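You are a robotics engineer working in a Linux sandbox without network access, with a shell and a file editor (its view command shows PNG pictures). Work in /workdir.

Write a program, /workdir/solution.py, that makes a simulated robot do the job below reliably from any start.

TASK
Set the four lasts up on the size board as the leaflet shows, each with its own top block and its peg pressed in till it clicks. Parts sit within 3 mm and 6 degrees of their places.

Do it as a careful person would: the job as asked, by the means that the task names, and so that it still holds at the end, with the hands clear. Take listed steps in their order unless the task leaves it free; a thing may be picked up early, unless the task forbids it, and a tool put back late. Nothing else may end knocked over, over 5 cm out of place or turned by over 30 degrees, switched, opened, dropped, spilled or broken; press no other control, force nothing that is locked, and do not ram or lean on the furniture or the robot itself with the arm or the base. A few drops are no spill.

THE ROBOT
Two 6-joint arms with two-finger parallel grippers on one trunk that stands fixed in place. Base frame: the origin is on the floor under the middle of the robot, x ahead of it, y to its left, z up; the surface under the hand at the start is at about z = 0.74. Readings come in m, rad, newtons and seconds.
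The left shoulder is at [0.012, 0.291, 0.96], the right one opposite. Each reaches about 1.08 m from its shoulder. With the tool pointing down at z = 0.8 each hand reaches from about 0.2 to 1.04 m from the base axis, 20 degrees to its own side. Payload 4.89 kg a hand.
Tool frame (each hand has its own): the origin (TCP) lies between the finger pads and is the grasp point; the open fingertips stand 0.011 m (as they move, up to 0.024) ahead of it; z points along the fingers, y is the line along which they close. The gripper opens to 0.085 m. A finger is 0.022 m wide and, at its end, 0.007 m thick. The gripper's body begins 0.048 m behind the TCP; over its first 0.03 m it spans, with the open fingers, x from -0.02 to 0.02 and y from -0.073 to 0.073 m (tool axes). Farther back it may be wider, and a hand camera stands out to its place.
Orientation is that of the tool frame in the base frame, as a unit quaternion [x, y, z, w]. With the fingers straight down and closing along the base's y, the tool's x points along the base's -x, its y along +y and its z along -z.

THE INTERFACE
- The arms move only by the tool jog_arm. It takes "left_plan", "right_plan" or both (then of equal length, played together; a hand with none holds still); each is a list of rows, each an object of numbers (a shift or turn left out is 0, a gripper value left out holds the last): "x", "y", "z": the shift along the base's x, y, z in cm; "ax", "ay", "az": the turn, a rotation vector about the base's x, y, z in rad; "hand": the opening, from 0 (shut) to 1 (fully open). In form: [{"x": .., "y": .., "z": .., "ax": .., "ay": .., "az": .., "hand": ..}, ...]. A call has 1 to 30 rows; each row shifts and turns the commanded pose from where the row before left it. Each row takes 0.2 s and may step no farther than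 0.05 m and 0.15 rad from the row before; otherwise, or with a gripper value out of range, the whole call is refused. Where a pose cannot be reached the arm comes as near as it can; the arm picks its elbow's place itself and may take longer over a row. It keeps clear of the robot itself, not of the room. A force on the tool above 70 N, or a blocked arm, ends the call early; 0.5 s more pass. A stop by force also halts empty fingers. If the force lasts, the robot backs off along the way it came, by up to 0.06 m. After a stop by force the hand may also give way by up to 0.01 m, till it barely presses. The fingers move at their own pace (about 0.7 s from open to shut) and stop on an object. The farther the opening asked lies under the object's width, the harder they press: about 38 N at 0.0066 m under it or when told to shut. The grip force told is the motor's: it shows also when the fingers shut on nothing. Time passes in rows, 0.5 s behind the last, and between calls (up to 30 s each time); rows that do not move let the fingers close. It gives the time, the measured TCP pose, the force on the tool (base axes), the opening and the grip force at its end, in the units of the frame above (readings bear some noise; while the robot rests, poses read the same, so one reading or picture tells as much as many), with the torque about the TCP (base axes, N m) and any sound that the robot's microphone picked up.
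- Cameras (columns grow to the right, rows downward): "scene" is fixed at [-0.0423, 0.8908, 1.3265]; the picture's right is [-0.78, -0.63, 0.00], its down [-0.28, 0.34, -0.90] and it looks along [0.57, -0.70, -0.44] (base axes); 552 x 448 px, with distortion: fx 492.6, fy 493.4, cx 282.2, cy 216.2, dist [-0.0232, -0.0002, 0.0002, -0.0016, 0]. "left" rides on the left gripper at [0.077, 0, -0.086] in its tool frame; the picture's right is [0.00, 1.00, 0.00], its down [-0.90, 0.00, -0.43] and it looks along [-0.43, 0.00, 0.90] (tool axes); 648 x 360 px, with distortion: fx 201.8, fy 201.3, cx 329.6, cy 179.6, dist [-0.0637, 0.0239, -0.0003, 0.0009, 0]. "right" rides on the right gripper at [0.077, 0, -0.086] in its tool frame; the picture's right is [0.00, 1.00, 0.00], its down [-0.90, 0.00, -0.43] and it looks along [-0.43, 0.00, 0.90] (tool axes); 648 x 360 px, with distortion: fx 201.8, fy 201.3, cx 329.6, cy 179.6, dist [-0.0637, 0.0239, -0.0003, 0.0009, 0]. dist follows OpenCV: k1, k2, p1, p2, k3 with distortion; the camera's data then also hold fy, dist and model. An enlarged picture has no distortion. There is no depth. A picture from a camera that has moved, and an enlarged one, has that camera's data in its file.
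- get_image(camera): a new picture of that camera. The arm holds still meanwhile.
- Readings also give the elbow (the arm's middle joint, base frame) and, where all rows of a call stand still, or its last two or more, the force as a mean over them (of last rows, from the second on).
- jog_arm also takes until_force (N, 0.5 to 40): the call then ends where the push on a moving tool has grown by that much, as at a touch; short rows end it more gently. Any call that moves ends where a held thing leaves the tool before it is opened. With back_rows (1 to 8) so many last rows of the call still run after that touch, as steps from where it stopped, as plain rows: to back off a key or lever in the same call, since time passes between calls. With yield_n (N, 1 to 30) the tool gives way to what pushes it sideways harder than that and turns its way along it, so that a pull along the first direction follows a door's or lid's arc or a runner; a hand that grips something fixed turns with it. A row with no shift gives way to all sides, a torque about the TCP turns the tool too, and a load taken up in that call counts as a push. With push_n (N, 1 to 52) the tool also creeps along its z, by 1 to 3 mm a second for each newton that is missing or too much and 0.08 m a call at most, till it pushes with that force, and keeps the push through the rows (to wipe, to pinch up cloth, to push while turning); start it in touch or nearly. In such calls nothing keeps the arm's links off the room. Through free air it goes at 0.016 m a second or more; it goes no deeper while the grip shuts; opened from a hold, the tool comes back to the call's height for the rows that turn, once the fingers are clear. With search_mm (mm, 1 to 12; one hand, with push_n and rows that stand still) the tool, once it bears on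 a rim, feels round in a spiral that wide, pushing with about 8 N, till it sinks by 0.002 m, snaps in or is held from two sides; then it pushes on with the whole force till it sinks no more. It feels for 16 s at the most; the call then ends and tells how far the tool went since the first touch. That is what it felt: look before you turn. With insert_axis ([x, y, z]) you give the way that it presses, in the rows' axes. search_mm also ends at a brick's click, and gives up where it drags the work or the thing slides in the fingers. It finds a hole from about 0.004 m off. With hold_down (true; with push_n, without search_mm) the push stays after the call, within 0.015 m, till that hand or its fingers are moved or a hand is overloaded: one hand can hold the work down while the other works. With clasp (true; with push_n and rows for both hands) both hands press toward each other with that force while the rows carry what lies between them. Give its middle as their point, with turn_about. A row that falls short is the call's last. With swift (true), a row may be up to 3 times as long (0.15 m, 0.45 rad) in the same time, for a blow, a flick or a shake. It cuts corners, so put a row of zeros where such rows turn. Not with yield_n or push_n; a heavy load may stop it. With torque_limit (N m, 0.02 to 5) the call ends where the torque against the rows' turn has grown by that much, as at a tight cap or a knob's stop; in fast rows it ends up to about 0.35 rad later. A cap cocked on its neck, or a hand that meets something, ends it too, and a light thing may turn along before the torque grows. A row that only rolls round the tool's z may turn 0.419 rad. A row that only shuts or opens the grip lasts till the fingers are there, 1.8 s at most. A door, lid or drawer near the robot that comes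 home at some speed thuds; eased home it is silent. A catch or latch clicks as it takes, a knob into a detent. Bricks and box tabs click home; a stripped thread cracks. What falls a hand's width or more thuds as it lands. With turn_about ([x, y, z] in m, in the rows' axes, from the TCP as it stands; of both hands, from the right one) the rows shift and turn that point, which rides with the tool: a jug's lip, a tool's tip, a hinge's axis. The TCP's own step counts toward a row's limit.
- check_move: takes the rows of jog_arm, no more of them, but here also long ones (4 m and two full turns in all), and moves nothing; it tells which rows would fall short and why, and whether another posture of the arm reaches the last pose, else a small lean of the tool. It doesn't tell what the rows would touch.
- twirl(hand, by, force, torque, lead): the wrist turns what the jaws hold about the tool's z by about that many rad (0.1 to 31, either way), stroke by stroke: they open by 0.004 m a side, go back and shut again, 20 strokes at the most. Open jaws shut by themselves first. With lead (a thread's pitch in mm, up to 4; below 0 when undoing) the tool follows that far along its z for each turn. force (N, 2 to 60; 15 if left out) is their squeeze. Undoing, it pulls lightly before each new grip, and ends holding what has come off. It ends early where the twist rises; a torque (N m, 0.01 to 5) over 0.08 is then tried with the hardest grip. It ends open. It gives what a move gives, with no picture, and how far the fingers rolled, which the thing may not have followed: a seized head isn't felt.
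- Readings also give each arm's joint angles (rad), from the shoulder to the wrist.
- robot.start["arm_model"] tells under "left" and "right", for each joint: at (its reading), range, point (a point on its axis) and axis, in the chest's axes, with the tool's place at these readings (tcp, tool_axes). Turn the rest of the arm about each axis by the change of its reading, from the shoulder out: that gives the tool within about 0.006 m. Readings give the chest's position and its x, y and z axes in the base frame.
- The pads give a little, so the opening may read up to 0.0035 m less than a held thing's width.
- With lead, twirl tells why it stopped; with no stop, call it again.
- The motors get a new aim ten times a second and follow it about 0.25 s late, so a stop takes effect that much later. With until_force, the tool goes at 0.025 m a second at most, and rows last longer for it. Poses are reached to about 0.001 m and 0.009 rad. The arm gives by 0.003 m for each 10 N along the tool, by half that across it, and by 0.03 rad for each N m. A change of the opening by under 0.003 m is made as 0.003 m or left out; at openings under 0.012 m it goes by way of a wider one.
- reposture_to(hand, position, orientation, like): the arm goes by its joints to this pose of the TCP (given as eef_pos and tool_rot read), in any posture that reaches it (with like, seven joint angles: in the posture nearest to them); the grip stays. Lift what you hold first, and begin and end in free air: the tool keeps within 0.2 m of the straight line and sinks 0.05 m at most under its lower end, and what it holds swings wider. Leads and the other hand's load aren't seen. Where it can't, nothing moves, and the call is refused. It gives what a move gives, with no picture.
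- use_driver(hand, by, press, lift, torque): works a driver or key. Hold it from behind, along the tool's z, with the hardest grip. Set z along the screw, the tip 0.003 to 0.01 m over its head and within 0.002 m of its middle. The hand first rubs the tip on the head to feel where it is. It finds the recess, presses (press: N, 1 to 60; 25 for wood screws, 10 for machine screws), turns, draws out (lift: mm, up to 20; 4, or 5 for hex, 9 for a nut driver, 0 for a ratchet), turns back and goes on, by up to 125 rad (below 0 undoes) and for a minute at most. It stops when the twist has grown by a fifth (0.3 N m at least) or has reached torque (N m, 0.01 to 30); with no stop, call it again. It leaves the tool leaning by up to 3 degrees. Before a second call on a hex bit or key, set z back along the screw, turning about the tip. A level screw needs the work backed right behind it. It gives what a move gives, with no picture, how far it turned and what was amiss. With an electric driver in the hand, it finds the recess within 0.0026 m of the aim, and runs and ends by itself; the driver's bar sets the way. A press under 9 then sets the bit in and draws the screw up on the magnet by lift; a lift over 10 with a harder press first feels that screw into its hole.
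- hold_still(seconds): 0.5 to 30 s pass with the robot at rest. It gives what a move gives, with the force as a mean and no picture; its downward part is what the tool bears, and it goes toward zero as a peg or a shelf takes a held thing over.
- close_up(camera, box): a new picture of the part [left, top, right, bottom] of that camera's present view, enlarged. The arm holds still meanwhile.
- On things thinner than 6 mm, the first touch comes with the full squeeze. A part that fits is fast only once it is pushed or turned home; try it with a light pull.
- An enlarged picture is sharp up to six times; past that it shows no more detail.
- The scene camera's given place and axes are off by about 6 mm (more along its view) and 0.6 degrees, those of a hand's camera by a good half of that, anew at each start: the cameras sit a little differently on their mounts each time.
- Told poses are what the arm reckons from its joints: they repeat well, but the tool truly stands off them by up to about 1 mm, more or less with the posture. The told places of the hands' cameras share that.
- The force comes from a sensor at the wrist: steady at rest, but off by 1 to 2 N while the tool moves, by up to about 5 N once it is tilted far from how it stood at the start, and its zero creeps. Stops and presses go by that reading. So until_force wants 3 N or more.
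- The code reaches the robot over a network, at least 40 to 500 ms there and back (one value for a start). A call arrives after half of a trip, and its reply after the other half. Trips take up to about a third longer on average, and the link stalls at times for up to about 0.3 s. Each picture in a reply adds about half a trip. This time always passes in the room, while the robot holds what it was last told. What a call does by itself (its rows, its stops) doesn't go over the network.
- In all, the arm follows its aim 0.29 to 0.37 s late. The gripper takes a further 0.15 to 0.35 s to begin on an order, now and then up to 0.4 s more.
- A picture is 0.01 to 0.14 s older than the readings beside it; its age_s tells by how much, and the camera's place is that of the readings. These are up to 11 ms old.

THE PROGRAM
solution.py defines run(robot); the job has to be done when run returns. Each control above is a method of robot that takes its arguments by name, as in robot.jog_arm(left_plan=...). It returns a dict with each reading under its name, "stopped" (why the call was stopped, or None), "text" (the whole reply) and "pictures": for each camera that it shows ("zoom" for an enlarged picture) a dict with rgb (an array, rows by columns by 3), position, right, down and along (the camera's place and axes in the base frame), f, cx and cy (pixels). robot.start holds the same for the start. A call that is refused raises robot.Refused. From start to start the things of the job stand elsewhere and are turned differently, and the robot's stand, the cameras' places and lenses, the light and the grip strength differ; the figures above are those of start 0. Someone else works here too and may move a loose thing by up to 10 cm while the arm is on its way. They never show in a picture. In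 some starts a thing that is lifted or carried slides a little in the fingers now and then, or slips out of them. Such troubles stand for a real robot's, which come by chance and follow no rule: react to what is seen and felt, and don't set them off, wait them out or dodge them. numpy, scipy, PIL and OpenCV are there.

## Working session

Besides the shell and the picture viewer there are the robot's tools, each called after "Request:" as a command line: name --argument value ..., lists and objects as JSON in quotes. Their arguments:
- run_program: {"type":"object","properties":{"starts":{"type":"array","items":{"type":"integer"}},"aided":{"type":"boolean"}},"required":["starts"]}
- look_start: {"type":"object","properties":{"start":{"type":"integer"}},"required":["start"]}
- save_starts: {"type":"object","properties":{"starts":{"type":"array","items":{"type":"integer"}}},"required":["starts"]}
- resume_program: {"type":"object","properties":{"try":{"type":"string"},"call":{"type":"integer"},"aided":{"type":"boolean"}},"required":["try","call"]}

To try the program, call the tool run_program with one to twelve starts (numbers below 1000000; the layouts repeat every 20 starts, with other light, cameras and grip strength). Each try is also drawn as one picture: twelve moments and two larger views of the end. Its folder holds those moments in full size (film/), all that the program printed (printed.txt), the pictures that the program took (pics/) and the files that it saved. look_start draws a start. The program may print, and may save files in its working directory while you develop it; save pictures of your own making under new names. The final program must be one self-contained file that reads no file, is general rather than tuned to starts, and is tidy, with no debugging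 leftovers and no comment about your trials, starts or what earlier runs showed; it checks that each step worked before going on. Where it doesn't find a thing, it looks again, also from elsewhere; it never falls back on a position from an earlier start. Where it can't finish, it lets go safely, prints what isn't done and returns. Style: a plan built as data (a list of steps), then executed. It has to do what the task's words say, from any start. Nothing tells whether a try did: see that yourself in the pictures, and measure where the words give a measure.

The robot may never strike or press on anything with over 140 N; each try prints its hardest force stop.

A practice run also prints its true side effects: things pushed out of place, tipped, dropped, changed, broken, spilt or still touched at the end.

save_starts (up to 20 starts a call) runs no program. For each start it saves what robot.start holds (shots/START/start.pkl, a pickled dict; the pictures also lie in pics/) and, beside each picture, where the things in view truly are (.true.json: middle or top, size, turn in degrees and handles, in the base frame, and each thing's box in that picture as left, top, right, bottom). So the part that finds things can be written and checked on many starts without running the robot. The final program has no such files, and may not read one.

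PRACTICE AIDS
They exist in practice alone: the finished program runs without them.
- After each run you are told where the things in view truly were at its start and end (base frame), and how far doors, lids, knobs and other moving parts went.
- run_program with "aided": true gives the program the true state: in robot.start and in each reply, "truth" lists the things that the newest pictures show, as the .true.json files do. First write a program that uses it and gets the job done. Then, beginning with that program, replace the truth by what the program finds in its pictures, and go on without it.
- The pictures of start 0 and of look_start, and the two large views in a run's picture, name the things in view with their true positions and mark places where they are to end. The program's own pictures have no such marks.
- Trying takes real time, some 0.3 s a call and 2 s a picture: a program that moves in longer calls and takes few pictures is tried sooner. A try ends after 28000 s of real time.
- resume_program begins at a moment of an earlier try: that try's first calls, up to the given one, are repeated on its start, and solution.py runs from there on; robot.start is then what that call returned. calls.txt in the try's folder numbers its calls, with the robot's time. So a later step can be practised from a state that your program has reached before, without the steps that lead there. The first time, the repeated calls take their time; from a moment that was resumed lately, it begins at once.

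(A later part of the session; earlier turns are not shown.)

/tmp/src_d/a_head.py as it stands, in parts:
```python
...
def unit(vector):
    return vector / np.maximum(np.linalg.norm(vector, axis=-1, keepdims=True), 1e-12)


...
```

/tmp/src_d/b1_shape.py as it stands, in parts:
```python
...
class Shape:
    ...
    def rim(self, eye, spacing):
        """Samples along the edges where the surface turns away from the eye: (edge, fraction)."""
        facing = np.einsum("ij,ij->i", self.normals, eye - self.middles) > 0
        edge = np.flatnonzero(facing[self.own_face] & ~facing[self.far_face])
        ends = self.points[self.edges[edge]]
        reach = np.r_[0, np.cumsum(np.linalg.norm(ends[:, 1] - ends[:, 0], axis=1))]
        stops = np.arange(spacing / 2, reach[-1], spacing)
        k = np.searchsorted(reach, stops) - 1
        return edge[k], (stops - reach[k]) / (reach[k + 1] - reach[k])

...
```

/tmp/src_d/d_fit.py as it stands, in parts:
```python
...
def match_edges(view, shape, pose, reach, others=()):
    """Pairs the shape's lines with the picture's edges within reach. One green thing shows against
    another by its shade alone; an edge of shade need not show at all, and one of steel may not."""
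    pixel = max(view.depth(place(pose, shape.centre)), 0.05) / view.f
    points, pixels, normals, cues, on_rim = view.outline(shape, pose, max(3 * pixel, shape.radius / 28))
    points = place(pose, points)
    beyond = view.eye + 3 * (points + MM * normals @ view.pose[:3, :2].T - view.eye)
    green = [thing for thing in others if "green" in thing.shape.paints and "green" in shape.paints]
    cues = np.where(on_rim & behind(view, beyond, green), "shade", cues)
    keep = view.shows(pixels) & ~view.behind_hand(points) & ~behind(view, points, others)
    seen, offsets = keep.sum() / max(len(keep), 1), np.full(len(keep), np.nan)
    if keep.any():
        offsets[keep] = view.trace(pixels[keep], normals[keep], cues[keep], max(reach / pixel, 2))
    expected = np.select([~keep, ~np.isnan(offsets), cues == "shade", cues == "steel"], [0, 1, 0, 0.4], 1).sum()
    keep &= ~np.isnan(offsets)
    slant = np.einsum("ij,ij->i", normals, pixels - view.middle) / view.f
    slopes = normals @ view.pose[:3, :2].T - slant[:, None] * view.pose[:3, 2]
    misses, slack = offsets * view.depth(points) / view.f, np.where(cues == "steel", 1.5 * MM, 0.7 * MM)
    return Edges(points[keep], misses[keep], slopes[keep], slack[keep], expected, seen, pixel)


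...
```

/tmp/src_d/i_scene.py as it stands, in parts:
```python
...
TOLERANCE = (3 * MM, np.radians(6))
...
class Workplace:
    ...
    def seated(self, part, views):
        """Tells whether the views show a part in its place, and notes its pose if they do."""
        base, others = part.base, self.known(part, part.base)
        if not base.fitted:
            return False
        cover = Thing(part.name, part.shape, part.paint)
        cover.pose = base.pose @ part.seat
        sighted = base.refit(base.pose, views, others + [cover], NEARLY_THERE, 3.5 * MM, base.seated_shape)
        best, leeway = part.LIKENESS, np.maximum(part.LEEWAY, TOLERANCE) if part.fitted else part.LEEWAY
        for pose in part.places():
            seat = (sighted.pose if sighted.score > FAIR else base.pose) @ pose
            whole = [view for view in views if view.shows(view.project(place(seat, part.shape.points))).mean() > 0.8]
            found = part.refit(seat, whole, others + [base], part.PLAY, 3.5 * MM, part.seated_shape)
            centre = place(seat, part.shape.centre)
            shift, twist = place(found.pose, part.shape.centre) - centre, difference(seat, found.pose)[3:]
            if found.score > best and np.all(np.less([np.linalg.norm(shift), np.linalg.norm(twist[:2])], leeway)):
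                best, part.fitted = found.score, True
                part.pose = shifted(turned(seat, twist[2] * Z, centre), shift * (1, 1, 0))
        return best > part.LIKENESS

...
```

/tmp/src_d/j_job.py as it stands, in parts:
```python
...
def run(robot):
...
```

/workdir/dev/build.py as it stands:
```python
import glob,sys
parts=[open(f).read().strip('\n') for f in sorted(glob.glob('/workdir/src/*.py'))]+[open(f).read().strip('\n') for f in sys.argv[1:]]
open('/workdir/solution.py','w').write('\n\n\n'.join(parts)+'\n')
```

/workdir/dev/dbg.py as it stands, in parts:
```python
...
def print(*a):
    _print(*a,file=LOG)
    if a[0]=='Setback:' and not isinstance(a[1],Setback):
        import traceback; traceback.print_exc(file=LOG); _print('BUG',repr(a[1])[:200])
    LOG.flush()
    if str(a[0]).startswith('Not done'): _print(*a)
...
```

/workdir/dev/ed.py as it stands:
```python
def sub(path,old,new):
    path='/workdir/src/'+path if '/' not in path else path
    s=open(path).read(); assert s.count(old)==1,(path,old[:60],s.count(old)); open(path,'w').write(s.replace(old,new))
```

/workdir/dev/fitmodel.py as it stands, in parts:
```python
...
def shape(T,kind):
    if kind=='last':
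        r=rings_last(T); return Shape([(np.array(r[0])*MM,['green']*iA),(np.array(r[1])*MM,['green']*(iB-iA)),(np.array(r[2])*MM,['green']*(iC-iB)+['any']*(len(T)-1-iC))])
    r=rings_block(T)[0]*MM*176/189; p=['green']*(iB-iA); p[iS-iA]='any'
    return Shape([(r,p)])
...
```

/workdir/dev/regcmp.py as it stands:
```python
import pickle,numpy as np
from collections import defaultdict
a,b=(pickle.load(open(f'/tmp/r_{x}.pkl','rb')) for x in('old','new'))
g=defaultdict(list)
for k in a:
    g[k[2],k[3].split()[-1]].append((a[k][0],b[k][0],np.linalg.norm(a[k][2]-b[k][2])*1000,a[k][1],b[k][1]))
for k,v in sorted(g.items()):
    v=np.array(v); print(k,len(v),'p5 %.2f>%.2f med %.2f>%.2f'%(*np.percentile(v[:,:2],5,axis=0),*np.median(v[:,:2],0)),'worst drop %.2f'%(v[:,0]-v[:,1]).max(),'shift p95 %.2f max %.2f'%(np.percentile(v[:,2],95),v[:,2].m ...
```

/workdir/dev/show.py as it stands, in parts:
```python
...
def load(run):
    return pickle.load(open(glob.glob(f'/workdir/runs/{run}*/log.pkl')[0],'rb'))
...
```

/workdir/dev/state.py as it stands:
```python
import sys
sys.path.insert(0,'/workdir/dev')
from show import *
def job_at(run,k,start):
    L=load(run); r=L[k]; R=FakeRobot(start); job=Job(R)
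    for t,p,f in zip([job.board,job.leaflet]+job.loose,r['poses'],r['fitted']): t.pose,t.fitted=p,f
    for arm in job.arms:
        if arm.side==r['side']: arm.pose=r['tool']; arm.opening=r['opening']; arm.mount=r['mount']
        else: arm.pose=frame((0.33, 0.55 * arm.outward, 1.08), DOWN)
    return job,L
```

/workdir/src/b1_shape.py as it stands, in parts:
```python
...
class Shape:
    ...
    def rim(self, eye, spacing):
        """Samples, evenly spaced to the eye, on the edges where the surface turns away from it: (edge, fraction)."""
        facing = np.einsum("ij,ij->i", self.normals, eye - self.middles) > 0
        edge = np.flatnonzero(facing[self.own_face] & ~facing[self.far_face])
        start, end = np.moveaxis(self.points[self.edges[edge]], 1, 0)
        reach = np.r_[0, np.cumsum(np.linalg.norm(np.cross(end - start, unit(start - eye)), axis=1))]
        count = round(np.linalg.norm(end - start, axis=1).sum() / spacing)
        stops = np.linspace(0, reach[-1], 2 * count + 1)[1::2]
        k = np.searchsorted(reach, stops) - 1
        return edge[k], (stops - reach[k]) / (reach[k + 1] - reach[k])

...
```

```bash
cd /workdir && python3 - <<'EOF'
import sys
sys.path.insert(0,'dev')
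from ed import sub
sub('src/b1_shape.py','''        count = round(np.linalg.norm(end - start, axis=1).sum() / spacing)
        stops = np.linspace(0, reach[-1], 2 * count + 1)[1::2]
''','''        stops = np.arange(spacing / 2, reach[-1], spacing)
''')
sub('src/d_fit.py','max(3 * pixel, shape.radius / 28)','max(2.2 * pixel, shape.radius / 32)')
EOF
(python3 dev/regress.py /tmp/r_new.pkl 028 032 & python3 dev/holdreplay.py 026 027 028 032 | awk '$(NF-2)>0.05 && $(NF-2)<0.3'; wait); python3 dev/regcmp.py; cat dev/seattest.py | head -30
```

```text
026_start90 46 tight 166/231 err 4.5  slid 232/234 err 0.8 gain 0.25 ratio 1.40
026_start90 55 tight 145/181 err 5.9  slid 181/185 err 1.9 gain 0.17 ratio 1.25
027_start85 55 tight 120/185 err 0.6  slid 129/160 err 8.1 gain 0.10 ratio 1.07
027_start88 46 tight 130/195 err 6.4  slid 214/216 err 1.1 gain 0.29 ratio 1.65
027_start88 48 tight 114/183 err 7.1  slid 175/190 err 1.1 gain 0.26 ratio 1.54
027_start89 44 tight 111/214 err 8.3  slid 122/197 err 6.3 gain 0.10 ratio 1.10
027_start95 60 tight 120/180 err 1.0  slid 129/165 err 6.9 gain 0.06 ratio 1.07
027_start99 46 tight 160/230 err 6.7  slid 227/229 err 1.0 gain 0.27 ratio 1.42
028_start101 40 tight 128/173 err 0.9  slid 130/157 err 5.5 gain 0.06 ratio 1.02
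028_start102 52 tight 124/182 err 1.1  slid 121/147 err 8.4 gain 0.09 ratio 0.98
028_start104 55 tight 116/174 err 1.0  slid 114/142 err 6.2 gain 0.08 ratio 0.98
028_start106 46 tight 165/211 err 1.8  slid 166/192 err 5.7 gain 0.06 ratio 1.01
028_start106 47 tight 131/181 err 2.0  slid 146/168 err 3.1 gain 0.12 ratio 1.11
028_start108 59 tight 140/193 err 4.2  slid 177/204 err 2.8 gain 0.13 ratio 1.26
032_start110 49 tight 126/172 err 3.9  slid 160/176 err 3.3 gain 0.16 ratio 1.27
032_start112 56 tight 147/226 err 4.6  slid 187/213 err 1.5 gain 0.20 ratio 1.27
032_start112 122 tight 123/179 err 0.7  slid 128/159 err 9.3 gain 0.06 ratio 1.04
032_start113 43 tight 97/158 err 6.8  slid 165/186 err 4.0 gain 0.26 ratio 1.70
032_start115 61 tight 119/174 err 0.9  slid 132/161 err 7.8 gain 0.08 ratio 1.11
032_start117 50 tight 129/180 err 1.4  slid 122/146 err 5.0 gain 0.08 ratio 0.95
032_start119 52 tight 180/239 err 4.8  slid 234/235 err 1.8 gain 0.23 ratio 1.30
('confirm', 'block') 95 p5 0.93>0.92 med 0.99>0.99 worst drop 0.01 shift p95 0.01 max 0.02 n 273>277
('confirm', 'last') 88 p5 0.86>0.86 med 0.93>0.92 worst drop 0.02 shift p95 0.12 max 12.45 n 286>275
('confirm', 'peg') 89 p5 0.86>0.82 med 0.97>0.96 worst drop 0.10 shift p95 0.08 max 0.14 n 101>90
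('find', 'block') 60 p5 0.82>0.82 med 0.95>0.95 worst drop 0.02 shift p95 0.05 max 0.06 n 216>229
('find', 'last') 32 p5 0.88>0.88 med 0.93>0.93 worst drop 0.06 shift p95 0.09 max 0.22 n 284>279
('find', 'peg') 36 p5 0.60>0.64 med 0.90>0.90 worst drop 0.12 shift p95 0.73 max 1.20 n 65>75
('hold', 'block') 284 p5 0.67>0.70 med 0.95>0.96 worst drop 0.03 shift p95 0.11 max 0.28 n 226>213
('hold', 'last') 246 p5 0.74>0.78 med 0.85>0.86 worst drop 0.06 shift p95 0.28 max 1.38 n 197>190
('hold', 'peg') 249 p5 0.83>0.77 med 0.93>0.92 worst drop 0.10 shift p95 0.16 max 0.75 n 72>60
('seated', 'block') 183 p5 0.00>0.00 med 0.88>0.88 worst drop 0.00 shift p95 0.00 max 0.00 n 39>39
('seated', 'last') 194 p5 0.08>0.09 med 0.86>0.86 worst drop 0.03 shift p95 0.51 max 6.89 n 237>228
('seated', 'peg') 173 p5 0.20>0.10 med 0.78>0.74 worst drop 0.78 shift p95 6.29 max 17.84 n 37>38
('take_aim', 'block') 160 p5 0.87>0.87 med 0.92>0.92 worst drop 0.00 shift p95 0.00 max 0.00 n 36>36
('take_aim', 'board') 160 p5 0.84>0.84 med 0.96>0.96 worst drop 0.00 shift p95 0.00 max 0.00 n 103>103
('take_aim', 'last') 191 p5 0.66>0.67 med 0.88>0.88 worst drop 0.10 shift p95 0.26 max 2.19 n 46>45
import sys,re,os
sys.path.insert(0,'/workdir/dev')
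from state import *
from multiprocessing import Pool
ZL=dict(zip(COLOURS,(0.788,0.785,0.783,0.780))); ZB=dict(zip(COLOURS,(0.803,0.800,0.796,0.792))); PS=dict(zip(COLOURS,(69,66,63,60)))
def label(name,seat,truth):
    c=name.split()[0]; kind=name.split()[-1]; sh=shape_of(name); mid=place(seat,(sh.points.min(0)+sh.points.max(0))/2)
    for t in truth or []:
        n=t['name']
        if (kind=='peg' and 'peg' in n and round(t['size'][2]*1000)==PS[c]) or (n.startswith(c) and n.endswith(kind) and kind!='peg'):
            d=np.array(t['centre'])-mid
            if kind=='peg': return bool(np.hypot(*d[:2])<0.005 and t['tilt']<8 and abs(d[2])<0.06),d,t['tilt']
            return bool(np.hypot(*d[:2])<0.0045 and t['tilt']<2 and abs(t['centre'][2]-(ZL if kind=='last' else ZB)[c])<0.0016),d,t['tilt']
    return None,None,None
def collect():
    out=[]
    for d in sorted(glob.glob('/workdir/runs/0[12]*')):
        run=d.split('/')[-1]
        if int(run[:3])<17 or not os.path.exists(d+'/log.pkl'): continue
        L=load(run); seen={}
        for n,r in enumerate(L):
            for who,name,seat,pose in r['fits']:
                if who=='seated': seen.setdefault((name,seat.tobytes()),[seat,[]])[1].append(n)
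        for (name,_),(seat,ns) in seen.items():
            labs=[label(name,seat,L[n]['truth']) for n in ns]; labs=[l for l in labs if l[0] is not None]
            out.append(dict(run=run,name=name,ns=ns,recs=[L[n] for n in ns],lab=labs[-1] if labs else (False,None,None)))
    return out
JOB=None
def evaluate(c):
    global JOB
```

```bash
cd /workdir && sed -n '30,80p' dev/seattest.py; sed -n 1,12p dev/findtest.py; python3 - <<'EOF'
import pickle
a,b=(pickle.load(open(f'/tmp/r_{x}.pkl','rb')) for x in('old','new'))
for k in a:
    if k[2]=='seated' and 'peg' in k[3] and a[k][0]>0.5 and b[k][0]<0.58: print(k,'%.2f %d > %.2f %d'%(a[k][0],a[k][1],b[k][0],b[k][1]))
EOF
```

```text
    global JOB
    JOB=JOB or Job(FakeRobot(0)); job=JOB; r=c['recs'][-1]
    for t,p,f in zip([job.board,job.leaflet]+job.loose,r['poses'],r['fitted']): t.pose,t.fitted=p,f
    part=next(p for p in job.parts if p.name==c['name']); views=[view_of(r) for r in c['recs']]
    if part.base.pose is None: return None
    part.base.fitted=True; fits=[]; re_=Thing.refit
    def spy(self,*a,**k):
        f=re_(self,*a,**k); fits.append((self,f)); return f
    Thing.refit=spy
    try: ok=job.seated(part,views)
    finally: Thing.refit=re_
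    f=max((f for t,f in fits if t is part),key=lambda f:f.score,default=Fit())
    return ok,f.score,f.seen,f.matched
if __name__=='__main__':
    if not os.path.exists('/tmp/seats.pkl'): pickle.dump(collect(),open('/tmp/seats.pkl','wb'))
    C=pickle.load(open('/tmp/seats.pkl','rb'))
    with Pool(2) as P: R=P.map(evaluate,C,8)
    pickle.dump(R,open('/tmp/seatres.pkl','wb'))
    for kind in('last','block','peg'):
        for lab in (True,False):
            S=[(c,r) for c,r in zip(C,R) if r and c['name'].endswith(kind) and c['lab'][0]==lab]
            print(kind,lab,len(S),'accepted',sum(r[0] for c,r in S),'score pct',np.percentile([r[1] for c,r in S],[0,2,10,50,90,98,100]).round(2),'seen',np.percentile([r[2] for c,r in S],[0,2,10,50]).round(2),'matched',np.percentile([r[3] for c,r in S],[0,2,10,50]).round())
            for i,(c,r) in enumerate(zip(C,R)):
                if r and c['name'].endswith(kind) and c['lab'][0]==lab and r[0]!=lab and c['lab'][1] is not None: print('   ',i,c['run'],c['name'],c['ns'][:3],'%.2f %.2f'%r[1:3],r[3],None if c['lab'][1] is None else (c['lab'][1]*1000).round(0),c['lab'][2])
import sys,re; sys.path.insert(0,'/workdir/dev')
from show import *
import os
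CACHE='/tmp/finds.pkl'
if not os.path.exists(CACHE):
    C=[]
    for d in sorted(glob.glob('/workdir/runs/01[7-9]*')+glob.glob('/workdir/runs/02[1-9]*')):
        if not os.path.exists(d+'/log.pkl'): continue
        L=pickle.load(open(d+'/log.pkl','rb'))
        for l in open(d+'/dbg.txt'):
            m=re.match(r'\s*find (.*) (True|False) (\[[\d, ]*\])',l)
            if m and 'holder' not in m[1]:
('028_start102', 87, 'seated', 'yellow peg') 0.60 37 > 0.50 37
('028_start103', 92, 'seated', 'yellow peg') 0.64 25 > 0.56 24
('028_start104', 91, 'seated', 'blue peg') 0.71 25 > 0.58 23
('028_start104', 92, 'seated', 'yellow peg') 0.62 36 > 0.55 37
('028_start105', 83, 'seated', 'white peg') 0.80 27 > 0.57 34
('028_start105', 85, 'seated', 'yellow peg') 0.62 36 > 0.53 37
('028_start108', 84, 'seated', 'yellow peg') 0.74 35 > 0.46 38
('028_start109', 81, 'seated', 'yellow peg') 0.65 23 > 0.58 23
('032_start110', 74, 'seated', 'blue peg') 0.78 52 > 0.00 35
('032_start110', 93, 'seated', 'yellow peg') 0.59 24 > 0.56 22
('032_start110', 94, 'seated', 'red peg') 0.63 38 > 0.56 38
('032_start111', 96, 'seated', 'yellow peg') 0.67 24 > 0.56 24
('032_start112', 128, 'seated', 'white peg') 0.84 42 > 0.32 34
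('032_start112', 143, 'seated', 'red peg') 0.95 78 > 0.42 57
('032_start112', 146, 'seated', 'yellow peg') 0.64 25 > 0.50 37
('032_start113', 85, 'seated', 'yellow peg') 0.63 24 > 0.54 23
('032_start114', 87, 'seated', 'red peg') 0.95 77 > 0.47 58
('032_start115', 84, 'seated', 'blue peg') 0.74 36 > 0.35 37
('032_start115', 85, 'seated', 'yellow peg') 0.62 26 > 0.57 25
('032_start116', 93, 'seated', 'red peg') 0.59 36 > 0.47 37
('032_start118', 87, 'seated', 'yellow peg') 0.70 37 > 0.55 39
('032_start119', 93, 'seated', 'yellow peg') 0.68 25 > 0.56 22
```

```bash
cd /workdir && python3 - <<'EOF'
import sys
sys.path.insert(0,'dev')
from ed import sub
sub('src/d_fit.py','max(2.2 * pixel, shape.radius / 32)','max(3 * pixel, shape.radius / 28)')
sub('src/b1_shape.py','''        """Samples, evenly spaced to the eye, on the edges where the surface turns away from it: (edge, fraction)."""''','''        """Samples along the edges where the surface turns away from the eye: (edge, fraction).
        There are fewer on an edge that is seen nearly end on."""''')
sub('src/b1_shape.py','''        reach = np.r_[0, np.cumsum(np.linalg.norm(np.cross(end - start, unit(start - eye)), axis=1))]
''','''        length, as_seen = np.linalg.norm([end - start, np.cross(end - start, unit(start - eye))], axis=2)
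        reach = np.r_[0, np.cumsum(length * np.minimum(2 * as_seen / np.maximum(length, 1e-9), 1) ** 2)]
''')
EOF
(python3 dev/regress.py /tmp/r_new.pkl 028 032 & python3 dev/holdreplay.py 026 027 028 032 | awk '$(NF-2)>0.07 && $(NF-2)<0.25'; wait); python3 dev/regcmp.py
```

```text
026_start90 55 tight 140/178 err 5.9  slid 179/183 err 2.0 gain 0.18 ratio 1.28
027_start85 55 tight 117/180 err 0.6  slid 132/161 err 8.5 gain 0.11 ratio 1.13
027_start89 44 tight 106/209 err 8.4  slid 117/197 err 5.6 gain 0.08 ratio 1.10
027_start95 60 tight 118/178 err 1.0  slid 132/165 err 8.1 gain 0.08 ratio 1.12
028_start102 52 tight 125/178 err 1.1  slid 119/142 err 6.5 gain 0.09 ratio 0.95
028_start104 55 tight 113/165 err 1.1  slid 117/141 err 5.9 gain 0.09 ratio 1.04
028_start106 47 tight 129/175 err 2.0  slid 140/164 err 3.7 gain 0.09 ratio 1.09
028_start108 59 tight 136/188 err 4.3  slid 172/199 err 2.7 gain 0.13 ratio 1.26
028_start109 47 tight 114/146 err 2.8  slid 143/159 err 9.3 gain 0.08 ratio 1.25
032_start110 49 tight 123/169 err 3.9  slid 160/176 err 3.4 gain 0.16 ratio 1.30
032_start112 56 tight 148/226 err 4.8  slid 179/209 err 1.4 gain 0.17 ratio 1.21
032_start119 52 tight 178/236 err 4.7  slid 223/225 err 1.8 gain 0.22 ratio 1.25
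('confirm', 'block') 95 p5 0.93>0.92 med 0.99>0.99 worst drop 0.00 shift p95 0.01 max 0.02 n 273>274
('confirm', 'last') 88 p5 0.86>0.86 med 0.93>0.93 worst drop 0.02 shift p95 0.13 max 3.27 n 286>272
('confirm', 'peg') 89 p5 0.86>0.83 med 0.97>0.96 worst drop 0.06 shift p95 0.05 max 0.07 n 101>96
('find', 'block') 60 p5 0.82>0.83 med 0.95>0.95 worst drop 0.02 shift p95 0.04 max 0.05 n 216>211
('find', 'last') 32 p5 0.88>0.87 med 0.93>0.93 worst drop 0.01 shift p95 0.08 max 0.11 n 284>274
('find', 'peg') 36 p5 0.60>0.63 med 0.90>0.91 worst drop 0.08 shift p95 0.84 max 1.45 n 65>61
('hold', 'block') 284 p5 0.67>0.70 med 0.95>0.96 worst drop 0.05 shift p95 0.10 max 0.25 n 226>208
('hold', 'last') 246 p5 0.74>0.78 med 0.85>0.85 worst drop 0.06 shift p95 0.25 max 0.92 n 197>192
('hold', 'peg') 249 p5 0.83>0.80 med 0.93>0.93 worst drop 0.10 shift p95 0.12 max 0.47 n 72>70
('seated', 'block') 183 p5 0.00>0.00 med 0.88>0.88 worst drop 0.00 shift p95 0.00 max 0.00 n 39>39
('seated', 'last') 194 p5 0.08>0.08 med 0.86>0.86 worst drop 0.05 shift p95 0.46 max 5.68 n 237>231
('seated', 'peg') 173 p5 0.20>0.10 med 0.78>0.78 worst drop 0.78 shift p95 1.29 max 17.84 n 37>33
('take_aim', 'block') 160 p5 0.87>0.87 med 0.92>0.92 worst drop 0.00 shift p95 0.00 max 0.00 n 36>36
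('take_aim', 'board') 160 p5 0.84>0.84 med 0.96>0.96 worst drop 0.00 shift p95 0.00 max 0.00 n 103>103
('take_aim', 'last') 191 p5 0.66>0.66 med 0.88>0.88 worst drop 0.17 shift p95 0.26 max 1.93 n 46>45
```

```bash
cd /workdir && python3 - <<'EOF'
import sys
sys.path.insert(0,'dev')
from ed import sub
sub('src/i_scene.py','''        """Tells whether the views show a part in its place, and notes its pose if they do."""
''','''        """Tells whether the views show a part in its place, and notes its pose if they do.
        One that has yet to take another part has to sit more exactly than the task asks."""
''')
sub('src/i_scene.py','''        best, leeway = part.LIKENESS, np.maximum(part.LEEWAY, TOLERANCE) if part.fitted else part.LEEWAY
''','''        topped = any(upper.base is part and upper.fitted for upper in self.parts)
        best, leeway = part.LIKENESS, np.maximum(part.LEEWAY, TOLERANCE) if topped else part.LEEWAY
''')
sub('dev/seattest.py',"glob.glob('/workdir/runs/0[12]*')","glob.glob('/workdir/runs/0[23]*')")
sub('dev/seattest.py',"int(run[:3])<17","int(run[:3])<25")
sub('dev/seattest.py',"from multiprocessing import Pool\n","""from multiprocessing import Pool
if os.environ.get('OLD'):
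    import lib
    for _f in sorted(glob.glob('/tmp/src_d/*.py')): exec(compile(open(_f).read(),_f,'exec'),vars(lib))
    from lib import *
""")
EOF
rm -f /tmp/seats.pkl; OLD=1 python3 dev/seattest.py | cut -c1-170; echo; python3 dev/seattest.py | cut -c1-170; cat src/i_scene.py | sed -n '/def locate/,$p'
```

```text
last True 421 accepted 419 score pct [0.75 0.78 0.81 0.86 0.91 0.93 0.98] seen [0.74 0.81 0.85 0.91] matched [159. 170. 179. 208.]
    978 028_start107 white last [21] 0.84 1.00 236 [ 0. -0.  0.] 0
    1105 032_start112 white last [32] 0.82 0.98 238 [ 2. -0.  0.] 0
last False 48 accepted 8 score pct [0.   0.   0.02 0.13 0.85 0.87 0.89] seen [0.   0.   0.73 1.12] matched [ 0.  0.  8. 41.]
    215 025_start86 red last [152] 0.89 0.95 198 [-0. -1.  1.] 2
    273 025_start88 red last [142] 0.85 0.94 196 [-1. -0.  1.] 2
    301 025_start89 red last [97] 0.87 0.92 199 [-0. -1.  1.] 2
    408 026_start93 red last [98] 0.87 0.95 208 [0. 2. 1.] 2
    460 026_start95 red last [85] 0.74 0.95 181 [-1. -0.  1.] 2
    1111 032_start112 white last [62] 0.81 0.97 219 [2. 0. 2.] 4
    1113 032_start112 white last [74] 0.82 0.97 222 [1. 1. 2.] 4
    1115 032_start112 white last [91] 0.84 0.97 230 [1. 1. 2.] 4
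block True 400 accepted 400 score pct [0.6  0.74 0.78 0.91 0.94 0.94 0.96] seen [0.49 0.51 0.54 1.  ] matched [17. 18. 20. 39.]
block False 18 accepted 5 score pct [0.   0.   0.   0.06 0.76 0.9  0.96] seen [0.51 0.51 0.53 1.  ] matched [0. 0. 0. 4.]
    216 025_start86 red top block [152] 0.72 0.56 18 [ 2. -1.  1.] 2
    274 025_start88 red top block [142] 0.75 0.54 18 [ 1. -1.  1.] 2
    304 025_start89 red top block [98, 99] 0.96 1.53 78 [ 1. -0.  1.] 2
    409 026_start93 red top block [98] 0.78 0.51 18 [2. 1. 1.] 2
    461 026_start95 red top block [85] 0.74 0.51 17 [2. 0. 1.] 2
peg True 380 accepted 380 score pct [0.58 0.62 0.68 0.83 0.95 0.96 0.96] seen [0.32 0.34 0.36 0.56] matched [16. 18. 21. 32.]
peg False 48 accepted 1 score pct [0.   0.   0.   0.23 0.45 0.53 0.93] seen [0.   0.   0.26 0.67] matched [ 0.  0.  0. 12.]
    1015 028_start108 red peg [81] 0.93 0.75 73 [-3. -3.  8.] 8

last True 421 accepted 421 score pct [0.76 0.78 0.81 0.87 0.91 0.93 0.98] seen [0.75 0.81 0.84 0.91] matched [159. 165. 175. 202.]
last False 48 accepted 5 score pct [0.   0.   0.   0.13 0.86 0.87 0.88] seen [0.   0.   0.71 1.16] matched [ 0.  0.  0. 39.]
    215 025_start86 red last [152] 0.86 0.94 187 [-0. -1.  1.] 2
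    273 025_start88 red last [142] 0.84 0.94 187 [-1. -0.  1.] 2
    301 025_start89 red last [97] 0.87 0.92 191 [-0. -1.  1.] 2
    408 026_start93 red last [98] 0.87 0.95 200 [0. 2. 1.] 2
    460 026_start95 red last [85] 0.75 0.94 178 [-1. -0.  1.] 2
block True 400 accepted 400 score pct [0.6  0.74 0.78 0.91 0.94 0.94 0.96] seen [0.49 0.51 0.54 1.  ] matched [17. 18. 20. 39.]
block False 18 accepted 5 score pct [0.   0.   0.   0.1  0.76 0.9  0.96] seen [0.51 0.51 0.53 1.  ] matched [0. 0. 0. 8.]
    216 025_start86 red top block [152] 0.72 0.56 18 [ 2. -1.  1.] 2
    274 025_start88 red top block [142] 0.75 0.54 18 [ 1. -1.  1.] 2
    304 025_start89 red top block [98, 99] 0.96 1.53 78 [ 1. -0.  1.] 2
    409 026_start93 red top block [98] 0.78 0.51 18 [2. 1. 1.] 2
    461 026_start95 red top block [85] 0.74 0.51 17 [2. 0. 1.] 2
peg True 380 accepted 379 score pct [0.53 0.59 0.64 0.82 0.95 0.96 0.96] seen [0.37 0.38 0.4  0.64] matched [13. 15. 18. 28.]
    1239 032_start116 red peg [93] 0.54 0.64 19 [-1.  2. -0.] 0
peg False 48 accepted 1 score pct [0.   0.   0.   0.21 0.43 0.53 0.93] seen [0.   0.   0.26 0.71] matched [ 0.  0.  0. 12.]
    1015 028_start108 red peg [81] 0.93 0.75 73 [-3. -3.  8.] 8
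    def locate(self, part):
        """Finds a part whose place isn't known: about where it was last seen, then all over the table.
        What the wide views suggest is checked from close by."""
        def searches():
            if part.last_seen is not None:
                yield self.look_round(part.last_seen, 0.4, (-0.9, 0.9))
                yield self.look_round(part.last_seen, 0.6, (2.2, 0, -2.2))
            for skew in (0, -0.9):
                yield self.survey(self.arms[0], skew) + self.survey(self.arms[1], skew)
                yield self.look_round(self.board.centre, 0.6, (1.6 + skew, -1.6 + skew))

        def confirmed():
            spot = part.centre
            part.lose(part.last_seen)
            close = self.look_round(spot, 2 * part.shape.radius + 0.12, (-0.9, 0.9))
            found = self.seated(part, close) or self.find(part, close, True, decoys)
            decoys.append(spot)
            return found

        decoys = []
        for views in searches():
            if self.seated(part, views) and confirmed():
                return
            while len(decoys) < 8 and self.find(part, views, True, decoys):
                if confirmed():
                    return self.review(views)
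        raise Setback(f"the {part.name} is not to be found")

    def take_stock(self):
        """Calibrates the cameras and finds everything."""
        views = []
        for arm in self.arms:
            self.find_board(arm)
            if self.leaflet.pose is None:
                self.find_leaflet(arm)
            views += self.survey(arm)
        for thing in self.loose:
            self.find(thing, views)
        self.stock_taken = True
        for part in self.parts:
            if part.pose is None:
                self.locate(part)
```

```bash
cd /workdir && sed -n 12,60p dev/findtest.py; cat dev/d1.py dev/drop.py
```

```text
            if m and 'holder' not in m[1]:
                ks=eval(m[3]); r=L[ks[-1]]
                if r['poses'][NAMES.index(m[1])] is not None or len(ks)>3: continue
                tr=[t for k in ks for t in L[k]['truth'] or [] if tname(t)==m[1].replace('top ','')]
                C.append((d[-11:],ks,[L[k] for k in ks],m[1],tr[-1] if tr else None))
    pickle.dump(C,open(CACHE,'wb'))
C=pickle.load(open(CACHE,'rb')); C=list({(c[0],tuple(c[1]),c[3]):c for c in C}.values())
job=Job(FakeRobot(0)); things=[job.board,job.leaflet]+job.loose
def setup(c):
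    run,ks,R,name,tr=c
    for t,p,f in zip(things,R[-1]['poses'],R[-1]['fitted']): t.pose,t.fitted=p,f
    return [t for t in things if t.name==name][0],[view_of(r) for r in R]
def one(c):
    part,V=setup(c); tr=c[4]; t=time.time(); S=[]
    old=Thing.search
    def search(self,*a,**k): f=old(self,*a,**k); S.append(round(float(f.score),2)); return f
    Thing.search=search; ok=job.find(part,V,True); Thing.search=old
    if not ok or not tr: return ok,None,None,S,time.time()-t,None
    P=part.shape.points; e=np.linalg.norm(place(part.pose,(P.min(0)+P.max(0))/2)-tr['centre'])*1000
    return ok,e,np.degrees(angle_between(part.pose[:3,2],Z)),S,time.time()-t,part.pose
if __name__=='__main__':
    from multiprocessing import Pool
    t=time.time()
    with Pool(2) as P: R=P.map(one,C,2)
    pickle.dump(R,open('/tmp/findres.pkl','wb'))
    print(len(C),'cases %.0fs'%(time.time()-t),'longest %.0fs'%max(r[4] for r in R),'scores of good',np.percentile([max(r[3]) for r in R if r[1] is not None and r[1]<4],[0,5,20,50]))
    for i,(c,r) in enumerate(zip(C,R)):
        tr=c[4]
        if (not r[0] and tr) or (r[0] and (not tr or r[1]>4 or abs(r[2]-tr['tilt'])>10)):
            print(i,c[0],c[1][0],c[3],'found' if r[0] else 'MISSED',r[1] and 'err %.0f tilt %.0f'%r[1:3],r[3],tr and (tr['centre'],tr['tilt']))
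DROP={'Last':0.3,'Block':0.5,'Peg':0.5}; WHERE=(0.85,1.0); HIGH=(0.0,0.02); TILT=(0.0,0.3)

# forced drops, for practice only
import zlib
DROPPED=set(); _pi=Job.put_in
def put_in(self,arm,release):
    global RNG
    if not DROPPED: RNG=np.random.default_rng(zlib.crc32(np.uint8(arm.wide.rgb).tobytes()))
    part=arm.load
    if part.name not in DROPPED and RNG.random()<DROP[type(part).__name__]:
        DROPPED.add(part.name)
        goal=part.base.pose@frame(part.STATIONS[0])@part.seat@inverse(part.home)@release@inverse(arm.hold)
        self.make_way_for(arm); rel=self.relief(part); route=best_route(arm,goal,arm.opening,self.board,rel)
        for _ in range(50):
            p=route[int(RNG.uniform(*WHERE)*len(route))]; a=RNG.random()*6.3; 
            p=turned(shifted(p,RNG.uniform(*HIGH)*Z),RNG.uniform(*TILT)*np.array([np.cos(a),np.sin(a),0]),p[:3,3])
            if arm.reaches(p) and rel.room(arm.bulk(p,arm.opening+0.02))>=2 and arm.bulk(p,0.05)[:,2].min()>TABLE+0.01: break
        else: return _pi(self,arm,release)
        self.travel(arm,p); print('  DROP',part.name,p[:3,3].round(2)); arm.open_to(arm.opening+0.02)
        raise Setback('forced')
    DROPPED.add(part.name)
    return _pi(self,arm,release)
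Job.put_in=put_in
```

```bash
cd /workdir && ls -la /tmp/finds.pkl && sed -i 's|^import os$|import os\nif os.environ.get("OLD"):\n    import lib\n    for _f in sorted(glob.glob("/tmp/src_d/*.py")): exec(compile(open(_f).read(),_f,"exec"),vars(lib))\n    from lib import *|' dev/findtest.py && (OLD=1 timeout 280 python3 dev/findtest.py | cut -c1-170; echo; timeout 280 python3 dev/findtest.py | cut -c1-170)
```

```text
-rw-r--r-- 1 agent agent 138382411 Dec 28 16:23 /tmp/finds.pkl
```

```bash
cd /workdir && pkill -f findtest; (OLD=1 python3 dev/findtest.py | cut -c1-170; echo; python3 dev/findtest.py | cut -c1-170) > /tmp/find_cmp.txt 2>&1; cat /tmp/find_cmp.txt
```

```text
Still running in the background as job /tmp/bash_jobs.1000/fcd588551b6c (pid 10503).
```

```bash
cd /workdir; cat /tmp/bash_jobs.1000/fcd588551b6c/rc 2>/dev/null; cat /tmp/find_cmp.txt; ps -eo pid,etime,pcpu,cmd | grep findtest | grep -v grep | cut -c1-120
```

```text
0
228 cases 408s longest 22s scores of good [0.6  0.69 0.81 0.89]
110 021_start70 63 blue top block MISSED None [0.0, 0.0, 0.0, 0.35] ([0.572, 0.03, 0.753], 142)
111 021_start70 66 blue top block MISSED None [0.0, 0.0, 0.0, 0.39] ([0.572, 0.03, 0.753], 142)
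119 021_start70 116 white peg found err 163 tilt 104 [0.56, 0.41, 0.42, 0.73] ([0.555, -0.037, 0.746], 84)
121 021_start70 129 blue peg found None [0.35, 0.0, 0.71, 0.77] None
122 021_start70 134 blue peg found None [0.33, 0.0, 0.71, 0.77] None
123 021_start70 136 blue peg found None [0.33, 0.0, 0.67, 0.73] None
124 021_start70 138 blue peg found None [0.33, 0.0, 0.72, 0.73] None
125 021_start70 140 blue peg found None [0.35, 0.0, 0.73, 0.74] None
126 021_start70 142 blue peg found None [0.31, 0.0, 0.7, 0.71] None
127 021_start70 144 blue peg found None [0.32, 0.0, 0.67, 0.72] None
128 021_start70 146 blue peg found None [0.32, 0.0, 0.68, 0.74] None
129 021_start70 148 blue peg found None [0.35, 0.0, 0.73, 0.7] None
133 021_start72 56 white top block found err 5 tilt 13 [0.0, 0.0, 0.2, 0.72] ([0.6, -0.083, 0.813], 21)
165 023_start62 102 yellow top block found err 2 tilt 121 [0.0, 0.0, 0.61, 0.7] ([0.552, 0.044, 0.77], 138)
167 023_start62 139 yellow top block found err 2 tilt 123 [0.0, 0.0, 0.56, 0.7] ([0.552, 0.044, 0.77], 138)
172 023_start62 191 yellow top block found err 2 tilt 123 [0.0, 0.0, 0.64, 0.7] ([0.552, 0.044, 0.77], 138)
205 023_start74 109 red top block found err 5 tilt 100 [0.0, 0.0, 0.6, 0.75] ([0.563, 0.098, 0.792], 85)
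208 023_start74 134 white peg found err 294 tilt 55 [0.54, 0.39, 0.44, 0.56] ([0.308, -0.143, 0.746], 84)

228 cases 416s longest 23s scores of good [0.56 0.67 0.82 0.9 ]
71 021_start63 102 yellow peg found err 5 tilt 81 [0.53, 0.26, 0.42, 0.8] ([0.769, 0.148, 0.746], 84)
110 021_start70 63 blue top block MISSED None [0.0, 0.0, 0.0, 0.39] ([0.572, 0.03, 0.753], 142)
111 021_start70 66 blue top block MISSED None [0.0, 0.0, 0.0, 0.37] ([0.572, 0.03, 0.753], 142)
121 021_start70 129 blue peg found None [0.31, 0.0, 0.62, 0.7] None
122 021_start70 134 blue peg found None [0.33, 0.0, 0.64, 0.74] None
123 021_start70 136 blue peg found None [0.29, 0.0, 0.71, 0.67] None
124 021_start70 138 blue peg found None [0.3, 0.0, 0.72, 0.66] None
125 021_start70 140 blue peg found None [0.31, 0.0, 0.69, 0.67] None
126 021_start70 142 blue peg found None [0.27, 0.0, 0.66, 0.67] None
127 021_start70 144 blue peg found None [0.28, 0.0, 0.65, 0.67] None
128 021_start70 146 blue peg found None [0.32, 0.0, 0.65, 0.72] None
129 021_start70 148 blue peg found None [0.3, 0.0, 0.68, 0.68] None
133 021_start72 56 white top block found err 11 tilt 113 [0.0, 0.0, 0.2, 0.7] ([0.6, -0.083, 0.813], 21)
141 021_start72 114 white peg found err 210 tilt 70 [0.51, 0.22, 0.42, 0.58] ([0.548, -0.257, 0.746], 85)
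165 023_start62 102 yellow top block found err 7 tilt 143 [0.0, 0.0, 0.62, 0.68] ([0.552, 0.044, 0.77], 138)
167 023_start62 139 yellow top block found err 64 tilt 137 [0.0, 0.0, 0.56, 0.62] ([0.552, 0.044, 0.77], 138)
172 023_start62 191 yellow top block found err 3 tilt 125 [0.0, 0.0, 0.61, 0.67] ([0.552, 0.044, 0.77], 138)
205 023_start74 109 red top block found err 4 tilt 104 [0.0, 0.0, 0.6, 0.72] ([0.563, 0.098, 0.792], 85)
208 023_start74 134 white peg found err 297 tilt 56 [0.53, 0.29, 0.53, 0.55] ([0.308, -0.143, 0.746], 84)
```

```bash
cd /workdir && python3 dev/build.py dev/dbg.py && awk 'length>120{print FILENAME": "FNR}' src/*.py; rm -rf /tmp/src_e; cp -r src /tmp/src_e
```

```text
(no output)
```

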